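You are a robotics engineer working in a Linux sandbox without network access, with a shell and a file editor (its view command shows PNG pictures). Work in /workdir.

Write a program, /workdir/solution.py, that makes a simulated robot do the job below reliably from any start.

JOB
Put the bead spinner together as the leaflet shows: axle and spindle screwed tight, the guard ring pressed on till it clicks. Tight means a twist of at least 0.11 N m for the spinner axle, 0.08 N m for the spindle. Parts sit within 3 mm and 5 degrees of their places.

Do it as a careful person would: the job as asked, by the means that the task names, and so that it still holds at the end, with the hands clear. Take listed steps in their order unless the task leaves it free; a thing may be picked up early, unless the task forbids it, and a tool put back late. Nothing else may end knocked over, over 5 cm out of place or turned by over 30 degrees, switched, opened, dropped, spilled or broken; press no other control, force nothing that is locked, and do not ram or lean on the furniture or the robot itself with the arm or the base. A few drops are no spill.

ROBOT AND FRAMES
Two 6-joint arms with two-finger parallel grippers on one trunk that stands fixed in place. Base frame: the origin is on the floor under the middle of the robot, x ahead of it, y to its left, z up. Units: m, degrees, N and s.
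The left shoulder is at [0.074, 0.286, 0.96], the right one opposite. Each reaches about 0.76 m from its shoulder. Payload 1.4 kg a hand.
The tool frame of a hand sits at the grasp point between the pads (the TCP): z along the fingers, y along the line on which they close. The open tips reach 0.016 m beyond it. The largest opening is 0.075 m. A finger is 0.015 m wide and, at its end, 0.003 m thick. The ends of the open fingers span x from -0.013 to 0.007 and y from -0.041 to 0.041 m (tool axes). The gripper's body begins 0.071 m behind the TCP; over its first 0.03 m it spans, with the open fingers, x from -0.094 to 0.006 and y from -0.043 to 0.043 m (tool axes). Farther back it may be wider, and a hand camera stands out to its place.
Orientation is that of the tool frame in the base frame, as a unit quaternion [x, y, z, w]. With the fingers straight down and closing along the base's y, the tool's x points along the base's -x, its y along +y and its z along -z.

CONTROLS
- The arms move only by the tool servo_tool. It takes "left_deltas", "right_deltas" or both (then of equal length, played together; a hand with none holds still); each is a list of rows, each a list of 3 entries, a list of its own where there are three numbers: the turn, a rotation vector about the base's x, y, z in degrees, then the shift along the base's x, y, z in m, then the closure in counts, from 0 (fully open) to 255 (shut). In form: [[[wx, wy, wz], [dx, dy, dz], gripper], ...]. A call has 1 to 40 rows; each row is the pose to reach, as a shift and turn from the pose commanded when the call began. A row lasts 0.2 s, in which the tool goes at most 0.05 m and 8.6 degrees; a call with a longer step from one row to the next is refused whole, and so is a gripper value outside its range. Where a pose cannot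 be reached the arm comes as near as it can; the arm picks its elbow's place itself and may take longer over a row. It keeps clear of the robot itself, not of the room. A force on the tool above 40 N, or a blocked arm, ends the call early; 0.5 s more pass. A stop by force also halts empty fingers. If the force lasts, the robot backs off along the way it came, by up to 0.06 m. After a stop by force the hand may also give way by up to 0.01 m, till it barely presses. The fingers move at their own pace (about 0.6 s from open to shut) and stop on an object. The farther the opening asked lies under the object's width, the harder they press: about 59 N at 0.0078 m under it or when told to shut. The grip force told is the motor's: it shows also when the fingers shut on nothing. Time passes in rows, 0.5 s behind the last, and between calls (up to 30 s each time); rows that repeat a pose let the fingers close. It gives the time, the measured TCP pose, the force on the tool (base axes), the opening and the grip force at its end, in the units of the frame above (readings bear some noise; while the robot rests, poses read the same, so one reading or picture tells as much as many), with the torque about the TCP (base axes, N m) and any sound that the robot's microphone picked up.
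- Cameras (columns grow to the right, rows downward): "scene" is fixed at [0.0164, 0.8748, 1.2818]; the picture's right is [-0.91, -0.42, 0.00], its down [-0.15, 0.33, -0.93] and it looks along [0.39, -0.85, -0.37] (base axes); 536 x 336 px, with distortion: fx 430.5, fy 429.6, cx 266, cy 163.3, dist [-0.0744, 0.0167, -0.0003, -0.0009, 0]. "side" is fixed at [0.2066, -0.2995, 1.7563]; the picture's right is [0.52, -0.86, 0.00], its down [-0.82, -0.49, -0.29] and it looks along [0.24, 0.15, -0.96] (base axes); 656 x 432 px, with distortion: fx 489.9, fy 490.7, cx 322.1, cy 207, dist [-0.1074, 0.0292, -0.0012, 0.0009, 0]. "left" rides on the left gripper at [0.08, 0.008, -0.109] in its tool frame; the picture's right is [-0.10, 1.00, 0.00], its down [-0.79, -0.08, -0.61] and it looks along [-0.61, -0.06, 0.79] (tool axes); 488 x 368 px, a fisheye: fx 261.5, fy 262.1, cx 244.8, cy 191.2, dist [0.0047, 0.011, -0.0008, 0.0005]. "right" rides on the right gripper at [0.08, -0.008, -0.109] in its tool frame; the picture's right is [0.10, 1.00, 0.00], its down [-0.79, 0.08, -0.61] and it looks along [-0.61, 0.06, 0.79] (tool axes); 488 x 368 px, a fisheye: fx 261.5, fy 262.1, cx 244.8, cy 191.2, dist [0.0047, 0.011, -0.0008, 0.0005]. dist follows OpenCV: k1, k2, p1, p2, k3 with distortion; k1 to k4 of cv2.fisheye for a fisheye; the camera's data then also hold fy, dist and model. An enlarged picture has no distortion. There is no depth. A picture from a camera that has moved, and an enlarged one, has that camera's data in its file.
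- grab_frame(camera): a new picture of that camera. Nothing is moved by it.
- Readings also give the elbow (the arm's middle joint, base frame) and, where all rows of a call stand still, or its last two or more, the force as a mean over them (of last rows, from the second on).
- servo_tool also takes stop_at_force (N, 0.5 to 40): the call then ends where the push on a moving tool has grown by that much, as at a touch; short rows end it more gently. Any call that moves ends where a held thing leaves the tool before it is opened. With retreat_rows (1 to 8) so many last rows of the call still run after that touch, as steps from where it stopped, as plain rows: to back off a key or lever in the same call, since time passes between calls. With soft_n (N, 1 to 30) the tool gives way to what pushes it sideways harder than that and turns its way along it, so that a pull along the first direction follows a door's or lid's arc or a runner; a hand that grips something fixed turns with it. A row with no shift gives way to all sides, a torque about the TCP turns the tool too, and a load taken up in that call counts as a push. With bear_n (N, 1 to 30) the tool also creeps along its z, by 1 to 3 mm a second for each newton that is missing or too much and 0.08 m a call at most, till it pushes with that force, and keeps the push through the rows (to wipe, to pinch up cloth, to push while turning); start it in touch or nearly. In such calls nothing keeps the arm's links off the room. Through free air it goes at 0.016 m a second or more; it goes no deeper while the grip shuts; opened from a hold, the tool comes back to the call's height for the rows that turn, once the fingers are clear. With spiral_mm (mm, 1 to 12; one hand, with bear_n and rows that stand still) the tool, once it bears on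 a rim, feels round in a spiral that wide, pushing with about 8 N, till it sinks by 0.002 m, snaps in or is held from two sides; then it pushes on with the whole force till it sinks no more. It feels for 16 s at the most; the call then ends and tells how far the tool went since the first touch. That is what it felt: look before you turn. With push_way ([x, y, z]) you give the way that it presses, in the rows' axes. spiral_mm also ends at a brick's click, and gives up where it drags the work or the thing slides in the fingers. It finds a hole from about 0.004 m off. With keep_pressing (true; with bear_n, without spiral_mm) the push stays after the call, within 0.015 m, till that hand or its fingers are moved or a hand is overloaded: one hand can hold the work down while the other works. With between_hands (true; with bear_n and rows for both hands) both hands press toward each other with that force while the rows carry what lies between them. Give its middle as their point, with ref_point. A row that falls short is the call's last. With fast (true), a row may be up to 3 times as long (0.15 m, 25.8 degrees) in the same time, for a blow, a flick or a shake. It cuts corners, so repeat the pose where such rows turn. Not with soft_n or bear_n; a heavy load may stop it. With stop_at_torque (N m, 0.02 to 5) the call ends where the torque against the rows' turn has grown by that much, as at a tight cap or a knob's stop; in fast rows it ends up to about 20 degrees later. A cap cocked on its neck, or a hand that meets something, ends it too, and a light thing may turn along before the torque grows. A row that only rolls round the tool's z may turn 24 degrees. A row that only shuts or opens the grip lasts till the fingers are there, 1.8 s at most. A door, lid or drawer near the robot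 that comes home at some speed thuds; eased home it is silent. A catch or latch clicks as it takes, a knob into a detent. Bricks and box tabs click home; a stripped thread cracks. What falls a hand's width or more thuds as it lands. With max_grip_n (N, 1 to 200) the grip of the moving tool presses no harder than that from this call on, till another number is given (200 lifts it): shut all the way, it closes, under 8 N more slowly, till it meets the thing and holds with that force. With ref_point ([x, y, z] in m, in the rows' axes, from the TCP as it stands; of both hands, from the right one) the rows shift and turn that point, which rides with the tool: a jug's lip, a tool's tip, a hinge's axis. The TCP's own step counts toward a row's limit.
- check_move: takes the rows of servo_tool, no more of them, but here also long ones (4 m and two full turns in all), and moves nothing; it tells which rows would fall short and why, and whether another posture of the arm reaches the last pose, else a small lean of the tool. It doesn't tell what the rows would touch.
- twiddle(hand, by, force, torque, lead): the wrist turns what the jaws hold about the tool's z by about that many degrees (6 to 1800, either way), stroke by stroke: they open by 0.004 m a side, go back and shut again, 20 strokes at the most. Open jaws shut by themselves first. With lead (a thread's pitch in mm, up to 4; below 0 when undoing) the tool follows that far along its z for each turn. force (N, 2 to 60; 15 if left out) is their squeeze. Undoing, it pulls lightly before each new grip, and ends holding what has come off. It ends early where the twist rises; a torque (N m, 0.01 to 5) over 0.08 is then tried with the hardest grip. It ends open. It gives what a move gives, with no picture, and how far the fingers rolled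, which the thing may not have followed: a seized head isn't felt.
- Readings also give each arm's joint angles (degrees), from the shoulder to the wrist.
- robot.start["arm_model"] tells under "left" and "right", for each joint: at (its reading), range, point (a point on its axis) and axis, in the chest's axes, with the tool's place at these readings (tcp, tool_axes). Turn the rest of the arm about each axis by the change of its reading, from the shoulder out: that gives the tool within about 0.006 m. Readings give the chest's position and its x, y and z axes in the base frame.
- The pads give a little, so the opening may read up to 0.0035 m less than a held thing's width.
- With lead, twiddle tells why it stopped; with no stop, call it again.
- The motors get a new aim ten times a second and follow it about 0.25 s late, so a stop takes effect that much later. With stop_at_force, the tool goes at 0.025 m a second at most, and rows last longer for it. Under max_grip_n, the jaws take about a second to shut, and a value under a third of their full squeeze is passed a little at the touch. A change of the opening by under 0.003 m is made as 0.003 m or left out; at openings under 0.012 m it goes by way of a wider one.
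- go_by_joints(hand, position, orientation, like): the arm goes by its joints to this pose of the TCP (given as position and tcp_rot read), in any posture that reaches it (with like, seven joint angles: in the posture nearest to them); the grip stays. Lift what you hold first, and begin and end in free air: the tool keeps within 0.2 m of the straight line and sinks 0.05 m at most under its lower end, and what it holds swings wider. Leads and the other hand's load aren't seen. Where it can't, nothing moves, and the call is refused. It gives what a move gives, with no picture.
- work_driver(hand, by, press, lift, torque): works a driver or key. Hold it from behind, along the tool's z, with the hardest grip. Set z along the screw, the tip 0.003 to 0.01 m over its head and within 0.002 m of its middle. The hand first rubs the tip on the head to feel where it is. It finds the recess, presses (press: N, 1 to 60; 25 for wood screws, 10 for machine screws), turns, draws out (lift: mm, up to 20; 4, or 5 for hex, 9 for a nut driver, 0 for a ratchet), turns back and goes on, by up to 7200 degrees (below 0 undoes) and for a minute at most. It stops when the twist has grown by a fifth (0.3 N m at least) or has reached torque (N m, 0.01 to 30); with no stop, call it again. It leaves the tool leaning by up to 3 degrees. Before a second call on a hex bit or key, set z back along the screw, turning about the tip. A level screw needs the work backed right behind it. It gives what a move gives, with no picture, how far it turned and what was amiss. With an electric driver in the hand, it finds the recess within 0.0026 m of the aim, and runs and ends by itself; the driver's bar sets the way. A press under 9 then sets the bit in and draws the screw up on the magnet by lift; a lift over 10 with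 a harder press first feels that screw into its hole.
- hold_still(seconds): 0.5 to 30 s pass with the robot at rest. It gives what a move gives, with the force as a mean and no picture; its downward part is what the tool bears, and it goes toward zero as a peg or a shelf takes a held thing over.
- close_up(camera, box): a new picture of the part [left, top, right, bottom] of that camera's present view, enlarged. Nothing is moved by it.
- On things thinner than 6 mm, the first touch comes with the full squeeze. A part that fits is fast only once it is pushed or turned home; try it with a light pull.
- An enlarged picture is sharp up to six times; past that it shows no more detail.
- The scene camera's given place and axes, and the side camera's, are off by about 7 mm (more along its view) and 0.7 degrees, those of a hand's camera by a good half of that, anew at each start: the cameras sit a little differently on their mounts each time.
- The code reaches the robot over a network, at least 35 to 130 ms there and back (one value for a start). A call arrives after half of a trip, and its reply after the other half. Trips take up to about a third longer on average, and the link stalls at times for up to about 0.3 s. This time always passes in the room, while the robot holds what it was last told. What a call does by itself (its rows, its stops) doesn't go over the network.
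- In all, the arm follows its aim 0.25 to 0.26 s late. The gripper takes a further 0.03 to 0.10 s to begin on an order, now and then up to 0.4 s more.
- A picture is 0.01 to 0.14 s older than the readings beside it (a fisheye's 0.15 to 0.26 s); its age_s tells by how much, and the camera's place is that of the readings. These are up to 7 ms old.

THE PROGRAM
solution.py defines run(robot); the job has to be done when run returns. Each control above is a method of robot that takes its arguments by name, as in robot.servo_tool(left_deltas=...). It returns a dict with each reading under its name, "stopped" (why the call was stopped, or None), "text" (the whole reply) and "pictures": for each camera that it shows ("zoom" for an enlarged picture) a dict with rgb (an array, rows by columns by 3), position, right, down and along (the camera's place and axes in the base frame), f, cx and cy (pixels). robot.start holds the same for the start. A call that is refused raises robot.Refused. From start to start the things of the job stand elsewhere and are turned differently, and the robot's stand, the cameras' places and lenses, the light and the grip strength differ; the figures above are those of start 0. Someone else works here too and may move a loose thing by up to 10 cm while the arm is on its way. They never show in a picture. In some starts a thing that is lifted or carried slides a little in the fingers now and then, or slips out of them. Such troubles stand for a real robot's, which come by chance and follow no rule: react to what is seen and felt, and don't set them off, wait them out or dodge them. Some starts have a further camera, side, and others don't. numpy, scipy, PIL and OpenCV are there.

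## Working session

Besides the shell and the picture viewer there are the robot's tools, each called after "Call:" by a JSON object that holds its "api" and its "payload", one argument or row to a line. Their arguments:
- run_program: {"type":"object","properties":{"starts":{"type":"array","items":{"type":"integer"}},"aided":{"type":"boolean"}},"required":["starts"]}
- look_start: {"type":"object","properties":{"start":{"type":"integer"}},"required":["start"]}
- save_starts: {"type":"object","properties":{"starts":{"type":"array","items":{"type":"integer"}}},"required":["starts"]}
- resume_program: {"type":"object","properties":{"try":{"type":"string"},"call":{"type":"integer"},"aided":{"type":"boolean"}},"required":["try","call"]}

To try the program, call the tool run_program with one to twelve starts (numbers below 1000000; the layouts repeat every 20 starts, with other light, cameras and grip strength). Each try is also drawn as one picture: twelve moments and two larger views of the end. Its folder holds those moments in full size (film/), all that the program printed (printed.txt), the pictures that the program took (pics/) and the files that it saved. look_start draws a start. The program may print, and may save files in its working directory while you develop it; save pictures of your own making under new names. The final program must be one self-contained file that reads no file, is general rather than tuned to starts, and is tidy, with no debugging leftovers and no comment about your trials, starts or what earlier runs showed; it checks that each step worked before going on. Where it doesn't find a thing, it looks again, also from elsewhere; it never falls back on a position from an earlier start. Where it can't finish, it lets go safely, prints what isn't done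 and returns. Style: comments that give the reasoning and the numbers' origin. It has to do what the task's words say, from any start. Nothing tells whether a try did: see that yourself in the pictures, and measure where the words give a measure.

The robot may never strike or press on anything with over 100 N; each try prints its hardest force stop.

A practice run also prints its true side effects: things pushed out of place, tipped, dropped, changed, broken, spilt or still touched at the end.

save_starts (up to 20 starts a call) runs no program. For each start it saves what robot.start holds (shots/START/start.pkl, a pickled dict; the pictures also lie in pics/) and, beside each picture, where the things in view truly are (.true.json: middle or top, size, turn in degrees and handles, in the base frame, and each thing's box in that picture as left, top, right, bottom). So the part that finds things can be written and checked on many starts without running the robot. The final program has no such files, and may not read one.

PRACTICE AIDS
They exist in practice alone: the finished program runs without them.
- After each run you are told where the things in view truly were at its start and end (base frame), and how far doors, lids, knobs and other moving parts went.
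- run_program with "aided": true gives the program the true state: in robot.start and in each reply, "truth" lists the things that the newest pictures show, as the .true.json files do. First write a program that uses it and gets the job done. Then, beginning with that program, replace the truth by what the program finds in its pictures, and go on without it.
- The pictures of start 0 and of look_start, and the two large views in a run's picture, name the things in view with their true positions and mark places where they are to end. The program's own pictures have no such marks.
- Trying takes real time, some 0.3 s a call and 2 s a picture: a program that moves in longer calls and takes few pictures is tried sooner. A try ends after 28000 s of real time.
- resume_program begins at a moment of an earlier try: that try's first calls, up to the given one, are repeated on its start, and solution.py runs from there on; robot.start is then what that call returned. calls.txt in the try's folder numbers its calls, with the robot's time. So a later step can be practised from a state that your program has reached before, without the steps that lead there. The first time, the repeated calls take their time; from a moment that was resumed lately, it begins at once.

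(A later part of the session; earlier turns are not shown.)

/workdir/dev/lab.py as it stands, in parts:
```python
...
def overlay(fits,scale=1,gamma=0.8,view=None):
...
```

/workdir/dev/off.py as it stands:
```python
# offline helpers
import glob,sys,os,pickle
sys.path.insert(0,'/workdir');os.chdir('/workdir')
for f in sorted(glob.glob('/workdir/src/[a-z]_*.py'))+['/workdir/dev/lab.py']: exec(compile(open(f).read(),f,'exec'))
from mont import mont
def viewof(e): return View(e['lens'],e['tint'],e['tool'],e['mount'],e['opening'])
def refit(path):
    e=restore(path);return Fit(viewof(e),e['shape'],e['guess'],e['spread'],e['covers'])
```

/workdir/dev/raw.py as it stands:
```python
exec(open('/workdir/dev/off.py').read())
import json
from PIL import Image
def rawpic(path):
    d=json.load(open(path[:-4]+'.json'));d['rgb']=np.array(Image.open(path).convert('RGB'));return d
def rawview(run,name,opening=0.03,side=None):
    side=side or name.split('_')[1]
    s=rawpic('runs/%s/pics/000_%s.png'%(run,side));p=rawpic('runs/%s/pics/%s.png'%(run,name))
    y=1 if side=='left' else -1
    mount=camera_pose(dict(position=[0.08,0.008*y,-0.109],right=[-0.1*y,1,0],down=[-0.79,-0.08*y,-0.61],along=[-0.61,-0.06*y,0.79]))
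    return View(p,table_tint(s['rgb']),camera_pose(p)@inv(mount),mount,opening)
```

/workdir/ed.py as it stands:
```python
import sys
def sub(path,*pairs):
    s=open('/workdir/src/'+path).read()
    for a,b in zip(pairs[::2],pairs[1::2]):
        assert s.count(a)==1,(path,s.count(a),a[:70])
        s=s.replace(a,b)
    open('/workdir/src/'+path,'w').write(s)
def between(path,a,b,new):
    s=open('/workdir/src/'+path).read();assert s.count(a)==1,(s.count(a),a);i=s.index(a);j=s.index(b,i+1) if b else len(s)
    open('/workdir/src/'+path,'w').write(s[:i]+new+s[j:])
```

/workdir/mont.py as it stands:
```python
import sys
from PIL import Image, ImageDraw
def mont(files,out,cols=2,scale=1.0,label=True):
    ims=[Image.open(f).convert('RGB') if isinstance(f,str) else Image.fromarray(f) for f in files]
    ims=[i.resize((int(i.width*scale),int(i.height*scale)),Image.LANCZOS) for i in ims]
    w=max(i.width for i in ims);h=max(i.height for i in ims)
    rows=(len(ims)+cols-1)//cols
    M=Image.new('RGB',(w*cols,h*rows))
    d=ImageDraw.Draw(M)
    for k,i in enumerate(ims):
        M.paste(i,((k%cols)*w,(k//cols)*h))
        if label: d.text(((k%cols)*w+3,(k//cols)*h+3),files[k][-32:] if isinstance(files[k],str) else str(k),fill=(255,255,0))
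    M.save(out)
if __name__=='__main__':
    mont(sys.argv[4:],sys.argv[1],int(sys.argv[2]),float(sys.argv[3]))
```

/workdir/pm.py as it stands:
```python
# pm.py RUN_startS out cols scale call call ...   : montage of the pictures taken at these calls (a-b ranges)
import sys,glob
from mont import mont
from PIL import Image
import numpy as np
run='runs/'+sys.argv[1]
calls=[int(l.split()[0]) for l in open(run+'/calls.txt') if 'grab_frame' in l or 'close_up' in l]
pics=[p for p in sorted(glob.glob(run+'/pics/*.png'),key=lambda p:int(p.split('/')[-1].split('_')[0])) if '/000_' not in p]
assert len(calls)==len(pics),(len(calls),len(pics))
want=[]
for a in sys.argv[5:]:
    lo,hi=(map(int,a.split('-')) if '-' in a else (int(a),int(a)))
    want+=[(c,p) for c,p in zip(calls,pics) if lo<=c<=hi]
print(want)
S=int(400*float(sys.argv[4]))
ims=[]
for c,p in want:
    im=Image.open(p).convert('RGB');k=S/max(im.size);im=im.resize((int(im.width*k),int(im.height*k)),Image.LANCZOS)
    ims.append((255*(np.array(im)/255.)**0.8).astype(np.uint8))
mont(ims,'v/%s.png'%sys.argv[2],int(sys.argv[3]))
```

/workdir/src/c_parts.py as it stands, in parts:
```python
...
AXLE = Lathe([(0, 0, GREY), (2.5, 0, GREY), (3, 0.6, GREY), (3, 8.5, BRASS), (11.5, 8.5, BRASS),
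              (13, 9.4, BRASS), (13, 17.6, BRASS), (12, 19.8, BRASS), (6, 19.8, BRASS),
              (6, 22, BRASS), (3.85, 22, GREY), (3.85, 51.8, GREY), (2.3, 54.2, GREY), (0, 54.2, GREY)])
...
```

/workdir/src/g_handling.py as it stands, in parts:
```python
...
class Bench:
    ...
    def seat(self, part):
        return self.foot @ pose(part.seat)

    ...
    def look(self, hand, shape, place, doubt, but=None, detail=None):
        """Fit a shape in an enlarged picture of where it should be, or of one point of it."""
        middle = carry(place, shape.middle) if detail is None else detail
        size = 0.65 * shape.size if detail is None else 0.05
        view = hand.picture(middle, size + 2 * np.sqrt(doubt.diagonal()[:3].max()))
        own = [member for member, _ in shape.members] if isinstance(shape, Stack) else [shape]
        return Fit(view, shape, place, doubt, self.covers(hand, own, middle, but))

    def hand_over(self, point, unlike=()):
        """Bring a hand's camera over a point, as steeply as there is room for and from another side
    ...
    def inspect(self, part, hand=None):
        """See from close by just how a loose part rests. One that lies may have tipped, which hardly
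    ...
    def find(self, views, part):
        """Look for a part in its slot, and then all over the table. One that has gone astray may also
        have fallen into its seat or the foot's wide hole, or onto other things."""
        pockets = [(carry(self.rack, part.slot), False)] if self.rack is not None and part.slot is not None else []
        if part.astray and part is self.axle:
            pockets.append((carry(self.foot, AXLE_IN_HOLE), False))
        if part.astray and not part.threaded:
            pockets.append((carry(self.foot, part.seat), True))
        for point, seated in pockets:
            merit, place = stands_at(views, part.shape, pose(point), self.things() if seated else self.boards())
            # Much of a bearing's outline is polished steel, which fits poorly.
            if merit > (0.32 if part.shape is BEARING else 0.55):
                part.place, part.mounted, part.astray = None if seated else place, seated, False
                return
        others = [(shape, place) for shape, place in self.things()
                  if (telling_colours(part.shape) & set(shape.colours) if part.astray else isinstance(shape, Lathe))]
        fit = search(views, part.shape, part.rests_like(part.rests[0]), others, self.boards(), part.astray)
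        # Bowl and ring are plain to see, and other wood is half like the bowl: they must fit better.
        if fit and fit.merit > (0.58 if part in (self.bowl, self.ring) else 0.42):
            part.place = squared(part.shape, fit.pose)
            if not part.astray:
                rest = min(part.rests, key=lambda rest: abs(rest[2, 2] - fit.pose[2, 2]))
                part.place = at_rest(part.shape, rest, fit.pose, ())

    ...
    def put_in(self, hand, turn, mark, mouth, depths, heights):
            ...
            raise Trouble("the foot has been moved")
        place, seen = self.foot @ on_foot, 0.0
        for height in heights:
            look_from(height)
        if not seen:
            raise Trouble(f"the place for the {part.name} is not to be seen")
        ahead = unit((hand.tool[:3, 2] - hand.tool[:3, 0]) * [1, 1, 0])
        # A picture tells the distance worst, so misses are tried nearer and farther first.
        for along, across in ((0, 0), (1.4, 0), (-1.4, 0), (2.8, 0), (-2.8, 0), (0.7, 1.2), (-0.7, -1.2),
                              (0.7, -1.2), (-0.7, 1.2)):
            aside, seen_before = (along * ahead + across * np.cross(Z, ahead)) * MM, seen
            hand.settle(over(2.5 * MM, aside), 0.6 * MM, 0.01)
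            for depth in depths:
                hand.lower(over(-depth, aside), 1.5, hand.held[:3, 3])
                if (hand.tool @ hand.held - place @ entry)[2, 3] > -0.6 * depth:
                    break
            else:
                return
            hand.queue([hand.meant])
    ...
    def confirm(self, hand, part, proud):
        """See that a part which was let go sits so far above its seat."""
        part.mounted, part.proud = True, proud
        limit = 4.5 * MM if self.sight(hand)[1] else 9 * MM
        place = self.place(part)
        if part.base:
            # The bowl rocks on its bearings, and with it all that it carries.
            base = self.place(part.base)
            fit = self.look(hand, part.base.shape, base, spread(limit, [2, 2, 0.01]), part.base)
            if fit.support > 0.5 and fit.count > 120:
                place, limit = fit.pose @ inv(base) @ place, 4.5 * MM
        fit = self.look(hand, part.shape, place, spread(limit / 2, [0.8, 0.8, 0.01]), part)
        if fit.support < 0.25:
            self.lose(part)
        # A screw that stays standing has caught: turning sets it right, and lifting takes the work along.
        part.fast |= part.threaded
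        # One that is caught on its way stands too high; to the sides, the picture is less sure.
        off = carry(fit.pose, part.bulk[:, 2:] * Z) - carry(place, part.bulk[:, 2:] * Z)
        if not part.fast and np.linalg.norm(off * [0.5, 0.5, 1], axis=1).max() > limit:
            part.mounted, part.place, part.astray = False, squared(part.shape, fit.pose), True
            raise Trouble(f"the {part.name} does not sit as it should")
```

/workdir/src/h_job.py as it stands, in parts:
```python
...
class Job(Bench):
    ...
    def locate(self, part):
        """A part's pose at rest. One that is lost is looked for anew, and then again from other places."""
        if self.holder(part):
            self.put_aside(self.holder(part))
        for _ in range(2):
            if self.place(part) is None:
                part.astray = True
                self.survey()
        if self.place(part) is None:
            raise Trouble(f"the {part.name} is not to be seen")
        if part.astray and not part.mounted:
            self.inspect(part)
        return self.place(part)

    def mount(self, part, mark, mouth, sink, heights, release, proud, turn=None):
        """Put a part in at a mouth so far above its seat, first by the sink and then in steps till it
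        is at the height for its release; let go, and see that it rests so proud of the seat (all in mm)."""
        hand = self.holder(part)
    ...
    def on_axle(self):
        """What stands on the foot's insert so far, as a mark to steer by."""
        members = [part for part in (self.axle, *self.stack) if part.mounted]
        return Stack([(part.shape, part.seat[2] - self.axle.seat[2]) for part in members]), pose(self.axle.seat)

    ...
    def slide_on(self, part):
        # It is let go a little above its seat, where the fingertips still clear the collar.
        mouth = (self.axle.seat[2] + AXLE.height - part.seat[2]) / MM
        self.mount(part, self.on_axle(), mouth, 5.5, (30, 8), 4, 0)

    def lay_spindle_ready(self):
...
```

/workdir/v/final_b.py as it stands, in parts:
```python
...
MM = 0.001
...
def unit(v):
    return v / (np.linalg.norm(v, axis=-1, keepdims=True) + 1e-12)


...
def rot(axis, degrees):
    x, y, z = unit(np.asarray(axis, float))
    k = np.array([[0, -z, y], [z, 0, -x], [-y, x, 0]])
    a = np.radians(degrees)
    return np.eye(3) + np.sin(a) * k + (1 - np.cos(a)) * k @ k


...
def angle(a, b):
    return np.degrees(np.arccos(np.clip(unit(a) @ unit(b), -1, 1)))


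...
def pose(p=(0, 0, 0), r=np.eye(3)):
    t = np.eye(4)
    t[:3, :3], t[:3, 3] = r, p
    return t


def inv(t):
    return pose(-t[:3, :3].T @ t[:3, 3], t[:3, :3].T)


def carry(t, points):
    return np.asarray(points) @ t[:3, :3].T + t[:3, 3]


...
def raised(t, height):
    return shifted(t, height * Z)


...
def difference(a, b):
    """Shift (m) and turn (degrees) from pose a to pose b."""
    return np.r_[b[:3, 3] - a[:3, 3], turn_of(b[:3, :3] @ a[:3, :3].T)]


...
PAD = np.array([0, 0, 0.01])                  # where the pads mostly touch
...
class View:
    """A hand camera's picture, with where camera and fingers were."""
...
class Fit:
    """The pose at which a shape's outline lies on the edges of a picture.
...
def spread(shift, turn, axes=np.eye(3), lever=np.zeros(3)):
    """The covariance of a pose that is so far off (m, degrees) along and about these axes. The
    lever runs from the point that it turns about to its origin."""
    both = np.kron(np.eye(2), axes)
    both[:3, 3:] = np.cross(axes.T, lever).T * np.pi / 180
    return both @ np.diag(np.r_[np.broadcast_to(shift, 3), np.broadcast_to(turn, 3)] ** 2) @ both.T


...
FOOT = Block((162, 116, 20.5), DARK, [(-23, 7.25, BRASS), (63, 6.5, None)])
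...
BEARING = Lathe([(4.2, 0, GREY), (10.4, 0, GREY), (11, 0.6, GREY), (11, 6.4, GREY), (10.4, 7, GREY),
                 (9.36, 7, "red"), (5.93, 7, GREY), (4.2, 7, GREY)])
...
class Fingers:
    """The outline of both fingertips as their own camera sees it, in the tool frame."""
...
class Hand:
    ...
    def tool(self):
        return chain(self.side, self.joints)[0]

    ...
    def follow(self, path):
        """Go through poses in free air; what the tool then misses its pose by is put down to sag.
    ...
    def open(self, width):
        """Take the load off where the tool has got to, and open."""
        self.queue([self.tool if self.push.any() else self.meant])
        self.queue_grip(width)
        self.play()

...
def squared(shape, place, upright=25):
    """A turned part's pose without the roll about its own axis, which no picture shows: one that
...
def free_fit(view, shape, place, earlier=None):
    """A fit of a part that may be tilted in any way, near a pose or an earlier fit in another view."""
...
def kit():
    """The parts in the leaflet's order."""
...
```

```bash
cd /workdir && python pm.py 066_start319 a 5 0.3 139-145 169-175 203-223 | tr '(' '\n' | sed 's/runs.*pics.//' | tr -d '\n'; echo; cat >> dev/raw.py <<'EOF'
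@functools.cache
def true_mount(run,side):
    v0=rawview(run,'000_'+side,0.0751,side);given=v0.mount
    best=max((Fit(View(v0.lens,v0.tint,np.eye(4),given,None),Fingers(0.0751),pose(depth*unit(-given[:3,3])),spread(4*MM,0.3)) for depth in (0,-5*MM,5*MM)),key=lambda f:f.support)
    return inv(best.pose)@given
def callview(run,call,side,opening):
    calls=[int(l.split()[0]) for l in open('runs/%s/calls.txt'%run) if 'grab_frame' in l or 'close_up' in l]
    pics=[p for p in sorted(glob.glob('runs/%s/pics/*.png'%run),key=lambda p:int(p.split('/')[-1].split('_')[0])) if '/000_' not in p]
    v=rawview(run,os.path.basename(pics[calls.index(call)])[:-4],opening,side)
    return View(v.lens,v.tint,v.tool,true_mount(run,side),opening)
EOF
cat > dev/t65.py <<'EOF'
exec(open('/workdir/dev/raw.py').read())
run='066_start319';part=kit()[3];ims=[]
for call in (139,142,203,206,212):
    v=callview(run,call,'right',0.021)
    held=min(part.grips[:5],key=lambda h:angle((v.tool@h)[:3,2],Z))
    for slide,sway in ((1*MM,1.2),(2*MM,3),(6*MM,20)):
        place=v.tool@held
        f=Fit(v,BEARING,place,spread([slide,0.7*MM,slide],[1.5,sway,1.5],v.tool[:3,:3],place[:3,3]-carry(v.tool,PAD)))
        d=difference(v.tool@held,f.pose)
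        print(call,round(angle(held[:3,2],-Z)),'%.2f/%d s%.1f'%(f.support,f.count,f.surprise),'tool xyz',np.round(d[:3]@v.tool[:3,:3]*1e3,1),'turn',np.round(d[3:]@v.tool[:3,:3],1))
        if slide!=2*MM: ims.append(overlay([f]))
mont([cv2.resize(i,(320,320)) for i in ims],'v/a.png',4)
EOF
python dev/t65.py
```

```text
[139, '169_zoom.png'), 141, '171_right.png'), 142, '172_zoom.png'), 145, '175_zoom.png'), 169, '201_zoom.png'), 171, '203_right.png'), 172, '204_zoom.png'), 174, '206_zoom.png'), 175, '207_zoom.png'), 203, '236_zoom.png'), 205, '239_right.png'), 206, '240_zoom.png'), 211, '245_zoom.png'), 212, '246_zoom.png'), 215, '249_zoom.png'), 222, '256_right.png'), 223, '257_zoom.png')]
139 30 0.14/441 s1.0 tool xyz [0.8 0.3 0.4] turn [ 0.2 -0.2 -0.1]
139 30 0.11/443 s0.5 tool xyz [0.8 0.1 0.5] turn [ 0.1 -0.2 -0.1]
139 30 0.88/487 s1.4 tool xyz [6.3 0.2 4.2] turn [ 0.5  0.3 -0.3]
142 30 0.11/449 s1.8 tool xyz [ 0.6 -1.1  0.6] turn [-0.1 -0.1  0. ]
142 30 0.16/441 s0.7 tool xyz [1.  0.3 0.4] turn [ 0.   0.5 -0. ]
142 30 0.93/487 s1.4 tool xyz [6.4 0.2 4.1] turn [ 0.5  0.4 -0.3]
203 30 0.16/443 s1.2 tool xyz [0.9 0.3 0.5] turn [ 0.3 -0.1 -0.2]
203 30 0.18/438 s1.2 tool xyz [ 1.6  0.5 -0.1] turn [ 0.4  1.6 -0.2]
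203 30 0.79/472 s1.3 tool xyz [5.4 0.5 3.1] turn [-0.1  0.2  0. ]
206 30 0.15/430 s0.3 tool xyz [-0.1 -0.2 -0. ] turn [-0.1  0.1  0.1]
206 30 0.16/431 s0.7 tool xyz [-0.1 -0.1  0.3] turn [-0.2  1.7  0.1]
206 30 0.91/474 s1.3 tool xyz [5.6 0.5 2.7] turn [-0.   0.3  0. ]
212 30 0.14/437 s0.2 tool xyz [-0.1 -0.1 -0.1] turn [-0.1  0.   0. ]
212 30 0.11/431 s0.3 tool xyz [-0.2 -0.2 -0.2] turn [-0.   0.1 -0. ]
212 30 0.89/474 s1.3 tool xyz [5.6 0.5 2.7] turn [-0.1  0.3  0. ]
```

View /workdir/v/a.png

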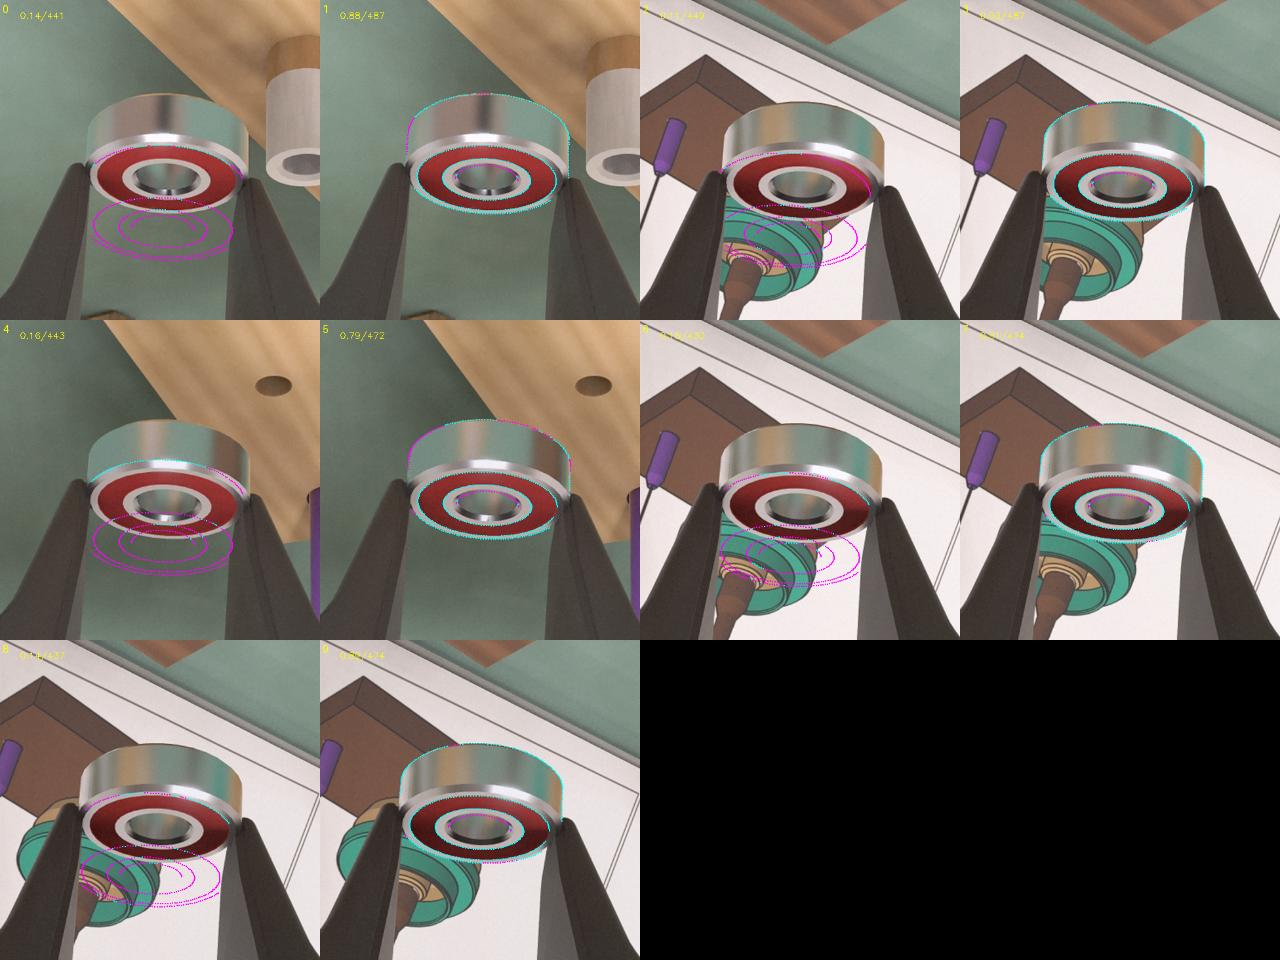

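```bash
cd /workdir && cat > dev/t66.py <<'EOF'
exec(open('/workdir/dev/raw.py').read())
run='066_start319';K=kit();ims=[]
foot=pose([0.560,-0.099,0.74],rot(Z,-97))
for call,n in ((223,3),(159,1),(191,2)):
    g=callview(run,call-1,'right',0.04)
    f=Fit(g,FOOT,foot,spread(12*MM,3));f=Fit(g,FOOT,f.pose,spread(3*MM,1.5));print('foot',f.support)
    v=callview(run,call,'right',0.04);part=K[n];place=f.pose@pose(part.seat)
    covers=[(FOOT,f.pose)]+[(p.shape,f.pose@pose(p.seat)) for p in K[:n]]
    a=Fit(v,part.shape,place,spread(2.25*MM,[0.8,0.8,0.01]),covers);print(call,'narrow %.2f'%a.support,mm(difference(place,a.pose)));ims.append(overlay([a]))
    for up in (0,5,10):
        t=time.time();b=free_fit(v,part.shape,raised(place,up*MM));print(' free',up,'%.2f/%d'%(b.support,b.count),mm(difference(place,b.pose)),round(time.time()-t,1));ims.append(overlay([b]))
mont([cv2.resize(i,(320,320)) for i in ims],'v/a.png',4)
EOF
python dev/t66.py; grep -h -B1 'CONFIRMED' runs/06[0-4]_start*/log.txt | grep -E ' o[0-9]+ ' | awk '{split($6,a,"/"); print $5, a[1]}' | sort -k1,1 -k2,2n | awk '{v[$1]=v[$1]" "$2; n[$1]++} END{for(k in v) print k, n[k], substr(v[k],1,70)}'
```

```text
foot 0.7266666666666667
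223 narrow 0.23 [-5.7 10.1  0.2 -0.1  0.1 -0. ]
 free 0 0.85/346 [-8.   8.5  3.4 -4.1 12.7 -1.2] 1.1
 free 5 0.85/348 [-8.1  8.5  3.4 -4.1 12.7 -1.2] 1.0
 free 10 0.85/348 [-8.1  8.5  3.4 -4.1 12.7 -1.2] 1.1
foot 0.8536585365853658
159 narrow 0.65 [ 0.2  0.2  0.3  0.   0.2 -0. ]
 free 0 0.56/376 [0.1 0.2 0.4 0.  0.2 0. ] 1.4
 free 5 0.56/377 [0.1 0.2 0.4 0.  0.2 0. ] 1.4
 free 10 0.56/377 [0.1 0.2 0.4 0.  0.2 0. ] 1.4
foot 0.8535353535353535
191 narrow 0.89 [-0.9  0.7  0.9  0.1 -0.7 -0. ]
 free 0 0.84/172 [-1.1  0.6  1.2  0.3 -1.4  0. ] 0.7
 free 5 0.84/172 [-1.   0.6  1.2  0.5 -1.4 -2. ] 0.6
 free 10 0.84/172 [-1.1  0.6  1.2  0.3 -1.4  0. ] 0.5
BEARING 63  0.61 0.62 0.63 0.63 0.63 0.63 0.63 0.64 0.64 0.64 0.65 0.65 0.65 0.65
NEEDLE 28  0.95 0.96 0.97 0.97 0.97 0.97 0.97 0.98 0.98 0.98 0.98 0.98 0.98 0.98
AXLE 110  0.42 0.47 0.50 0.52 0.52 0.53 0.53 0.53 0.54 0.55 0.56 0.56 0.56 0.56
SLEEVE 31  0.79 0.82 0.83 0.83 0.84 0.85 0.85 0.86 0.86 0.86 0.87 0.87 0.87 0.87
SPINDLE 90  0.72 0.79 0.81 0.81 0.81 0.81 0.82 0.82 0.84 0.85 0.85 0.85 0.85 0.86
RING 60  0.83 0.86 0.87 0.87 0.87 0.88 0.88 0.89 0.89 0.89 0.89 0.89 0.90 0.90
BOWL 30  0.80 0.87 0.87 0.87 0.88 0.88 0.89 0.89 0.89 0.89 0.89 0.90 0.90 0.90
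```

View /workdir/v/a.png

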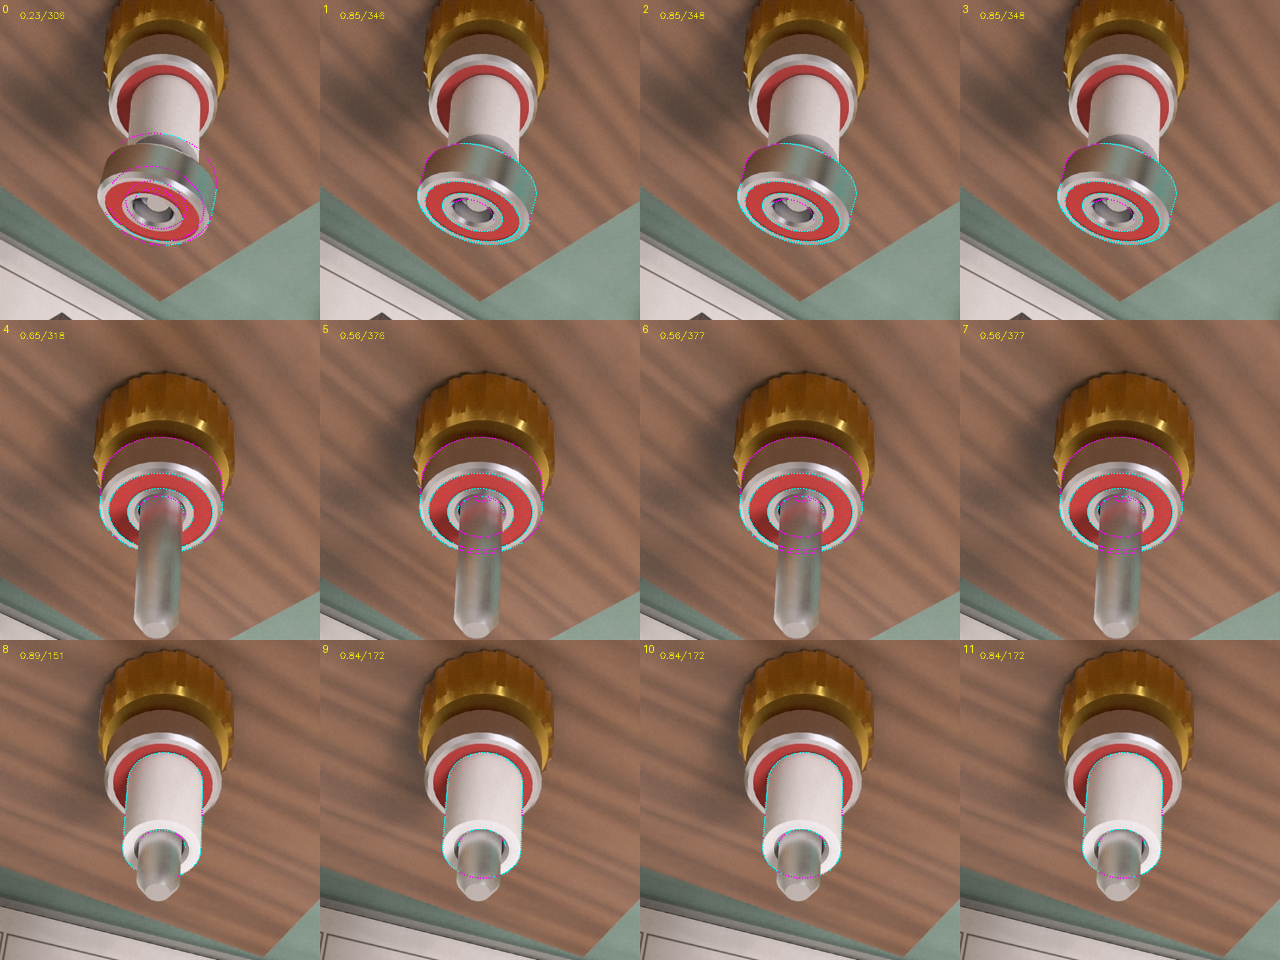

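```bash
cd /workdir && rm -rf src_old9 && cp -r src src_old9 && python - <<'EOF'
exec(open('/workdir/ed.py').read())
sub('g_handling.py','''        for along, across in ((0, 0), (1.4, 0), (-1.4, 0), (2.8, 0), (-2.8, 0), (0.7, 1.2), (-0.7, -1.2),
                              (0.7, -1.2), (-0.7, 1.2)):
''','''        for along, across in ([(1.4 * k, 0) for k in (0, 1, -1, 2, -2, -3, 3, -4, 4)]
                              + [(0.7, 1.2), (-0.7, -1.2), (0.7, -1.2), (-0.7, 1.2)]):
''','''        fit = self.look(hand, part.shape, place, spread(limit / 2, [0.8, 0.8, 0.01]), part)
        if fit.support < 0.25:
''','''        fit = self.look(hand, part.shape, place, spread(limit / 2, [0.8, 0.8, 0.01]), part)
        if fit.support < 0.55 and not part.threaded:
            # One that has jammed on its way is cocked, which only a freer fit can follow.
            askew = free_fit(fit.view, part.shape, raised(place, 5 * MM))
            fit = askew if askew.support > max(0.5, fit.support + 0.15) else fit
        if fit.support < 0.25:
''','''        if not part.fast and np.linalg.norm(off * [0.5, 0.5, 1], axis=1).max() > limit:
            part.mounted, part.place, part.astray = False, squared(part.shape, fit.pose), True
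''','''        part.astray = not part.fast and (np.linalg.norm(off * [0.5, 0.5, 1], axis=1).max() > limit
                                         or angle(fit.pose[:3, 2], place[:3, 2]) > 8)
        if part.astray:
            part.mounted, part.place = False, squared(part.shape, fit.pose)
''','''                part.place, part.mounted, part.astray = None if seated else place, seated, False
''','''                part.place, part.mounted, part.astray = None if seated else place, seated, seated
''')
sub('h_job.py','''            self.inspect(part)
        return self.place(part)
''','''            self.inspect(part)
        elif part.astray and not part.fast:
            # From afar, a part that has jammed just over its seat looks like one that is in it.
            self.confirm(self.hand_over(self.seat(part)[:3, 3]), part, part.proud)
        return self.place(part)
''','''        # It is let go a little above its seat, where the fingertips still clear the collar.
        mouth = (self.axle.seat[2] + AXLE.height - part.seat[2]) / MM
        self.mount(part, self.on_axle(), mouth, 5.5, (30, 8), 4, 0)
''','''        # The lowest one is let go higher above its seat, where the fingertips still clear the collar.
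        mouth = (self.axle.seat[2] + AXLE.height - part.seat[2]) / MM
        self.mount(part, self.on_axle(), mouth, 5.5, (30, 8), 4 if part is self.stack[0] else 1, 0)
''')
EOF
grep -n 'astray' src/*.py | cut -c1-170; sed -n '/^AXLE = /,/^[A-Z]* = /p' src/c_parts.py | head -8
```

```text
src/e_finding.py:114:def search(views, shape, rests, others=(), boards=(), astray=False, rise=2 * MM):
src/e_finding.py:116:    Only a part that has gone astray is looked for on the boards too, or leaning on something."""
src/e_finding.py:117:    under = ground(boards if astray else (), PLAN)
src/e_finding.py:120:            if astray or not ground(boards, carry(place, shape.middle))[2]]
src/e_finding.py:122:    for rank, (score, place, view) in enumerate(sorted(seen, key=lambda s: -s[0])[:16 if astray else 8]):
src/e_finding.py:125:        if astray and shape.size > 0.08 and rank < 4 and fit.support < 0.6:
src/e_finding.py:130:        fit.merit = (fit.support + score) / 2 * ramp(fit.count, 8, 24) + astray * 0.05 * (len(witnesses) - 2)
src/f_bench.py:40:        self.astray = False            # whether it has fallen, or was not where it should be
src/f_bench.py:46:        """The rests that are tilted about as this pose is; one that has gone astray may be in any."""
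src/f_bench.py:48:                if self.astray or abs(angle(rest[:3, 2], Z) - angle(place[:3, 2], Z)) < 20]
src/g_handling.py:153:        gone astray may also lean on something."""
src/g_handling.py:159:            doubt = 10 * MM if part.astray and len(tools) == 1 else 7 * MM
src/g_handling.py:160:            view = hand.picture(middle, shape.size + 0.01 * part.astray)
src/g_handling.py:165:            if part.astray:
src/g_handling.py:213:        for part in sorted(loose, key=lambda part: (part.slot is not None, part.astray, part.seat[2])):
src/g_handling.py:218:        """Look for a part in its slot, and then all over the table. One that has gone astray may also
src/g_handling.py:221:        if part.astray and part is self.axle:
src/g_handling.py:223:        if part.astray and not part.threaded:
src/g_handling.py:229:                part.place, part.mounted, part.astray = None if seated else place, seated, seated
src/g_handling.py:232:                  if (telling_colours(part.shape) & set(shape.colours) if part.astray else isinstance(shape, Lathe))]
src/g_handling.py:233:        fit = search(views, part.shape, part.rests_like(part.rests[0]), others, self.boards(), part.astray)
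src/g_handling.py:237:            if not part.astray:
src/g_handling.py:268:        part.place, part.mounted, part.astray = None, part.mounted and part.fast, True
src/g_handling.py:287:        part.place, part.mounted, part.astray = None, False, False
src/g_handling.py:331:        if part.place[2, 2] < 0.9 and not part.astray:
src/g_handling.py:405:        part.astray = True
src/g_handling.py:493:        part.astray = not part.fast and (np.linalg.norm(off * [0.5, 0.5, 1], axis=1).max() > limit
src/g_handling.py:495:        if part.astray:
src/h_job.py:18:                part.astray = True
src/h_job.py:22:        if part.astray and not part.mounted:
src/h_job.py:24:        elif part.astray and not part.fast:
AXLE = Lathe([(0, 0, GREY), (2.5, 0, GREY), (3, 0.6, GREY), (3, 8.5, BRASS), (11.5, 8.5, BRASS),
              (13, 9.4, BRASS), (13, 17.6, BRASS), (12, 19.8, BRASS), (6, 19.8, BRASS),
              (6, 22, BRASS), (3.85, 22, GREY), (3.85, 51.8, GREY), (2.3, 54.2, GREY), (0, 54.2, GREY)])
SPINDLE = Lathe([(0, 0, DARK), (11.4, 0, DARK), (12, 0.6, DARK), (12, 19.8, DARK), (7, 30.2, DARK),
```

```bash
cd /workdir; ls; ls src dev v | head -120; wc -l src/*.py; diff <(cat src/[a-z]_*.py) v/final_b.py
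```

```text
dev
ed.py
lg.sh
mk.sh
mont.py
ov.sh
pics
pm.py
runs
shots
show.py
sm.py
solution.py
src
src_old1
src_old2
src_old3
src_old4
src_old5
src_old6
src_old7
src_old8
src_old9
st_bowl.pkl
st_bowlhover.pkl
st_collar.pkl
st_holding.pkl
st_hover.pkl
st_hover22.pkl
st_hover29.pkl
st_hover45.pkl
st_in.pkl
st_on22.pkl
st_on29.pkl
st_on45.pkl
st_open.pkl
st_pinched.pkl
st_prepress.pkl
st_pressed.pkl
st_ring.pkl
st_seated.pkl
st_sgrip.pkl
st_shover.pkl
st_speck0.pkl
st_stack.pkl
st_t0.pkl
st_t1.pkl
st_t2.pkl
start0
tr.py
v
dev:
base.py
body.py
cal.py
cal2.py
dbg.py
e1.py
e2.py
e3.py
e4.py
e5.py
fake.py
fing.py
fing2.py
fit.py
kin.py
lab.py
off.py
p3.py
p4.py
plot.py
prof.py
prof2.py
proto.py
raw.py
reach.py
st.py
synth.py
t.py
t1.py
t10.py
t11.py
t12.py
t13.py
t14.py
t15.py
t16.py
t17.py
t18.py
t19.py
t2.py
t20.py
t21.py
t22.py
t23.py
t24.py
t25.py
t26.py
t27.py
t28.py
t29.py
t3.py
t30.py
t31.py
t32.py
t33.py
t34.py
t35.py
t4.py
t40.py
t41.py
t42.py
t43.py
t44.py
t45.py
t46.py
t47.py
t48.py
t49.py
t5.py
t50.py
t51.py
t52.py
t53.py
t54.py
t55.py
t56.py
t57.py
t6.py
t60.py
t61.py
t62.py
t63.py
t64.py
t65.py
t66.py
t7.py
t8.py
t9.py
x1.py
x10.py
x11.py
x12.py
x13.py
x14.py
x15.py
x16.py
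x17.py
x18.py
x19.py
x2.py
x3.py
x4.py
x5.py
x6.py
x7.py
x8.py
x9.py
y1.py
y2.py
z1.py
z10.py
z2.py
z3.py
z4.py
z5.py
z6.py
z7.py
z8.py
z9.py
   177 src/a_geometry.py
   382 src/b_vision.py
    51 src/c_parts.py
   331 src/d_hands.py
   204 src/e_finding.py
   198 src/f_bench.py
   497 src/g_handling.py
   356 src/h_job.py
  2196 total
1572c1572
<                 part.place, part.mounted, part.astray = None if seated else place, seated, seated
---
>                 part.place, part.mounted, part.astray = None if seated else place, seated, False
1797,1798c1797,1798
<         for along, across in ([(1.4 * k, 0) for k in (0, 1, -1, 2, -2, -3, 3, -4, 4)]
<                               + [(0.7, 1.2), (-0.7, -1.2), (0.7, -1.2), (-0.7, 1.2)]):
---
>         for along, across in ((0, 0), (1.4, 0), (-1.4, 0), (2.8, 0), (-2.8, 0), (0.7, 1.2), (-0.7, -1.2),
>                               (0.7, -1.2), (-0.7, 1.2)):
1826,1829d1825
<         if fit.support < 0.55 and not part.threaded:
<             # One that has jammed on its way is cocked, which only a freer fit can follow.
<             askew = free_fit(fit.view, part.shape, raised(place, 5 * MM))
<             fit = askew if askew.support > max(0.5, fit.support + 0.15) else fit
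1836,1839c1832,1833
<         part.astray = not part.fast and (np.linalg.norm(off * [0.5, 0.5, 1], axis=1).max() > limit
<                                          or angle(fit.pose[:3, 2], place[:3, 2]) > 8)
<         if part.astray:
<             part.mounted, part.place = False, squared(part.shape, fit.pose)
---
>         if not part.fast and np.linalg.norm(off * [0.5, 0.5, 1], axis=1).max() > limit:
>             part.mounted, part.place, part.astray = False, squared(part.shape, fit.pose), True
1864,1866d1857
<         elif part.astray and not part.fast:
<             # From afar, a part that has jammed just over its seat looks like one that is in it.
<             self.confirm(self.hand_over(self.seat(part)[:3, 3]), part, part.proud)
1977c1968
<         # The lowest one is let go higher above its seat, where the fingertips still clear the collar.
---
>         # It is let go a little above its seat, where the fingertips still clear the collar.
1979c1970
<         self.mount(part, self.on_axle(), mouth, 5.5, (30, 8), 4 if part is self.stack[0] else 1, 0)
---
>         self.mount(part, self.on_axle(), mouth, 5.5, (30, 8), 4, 0)
```

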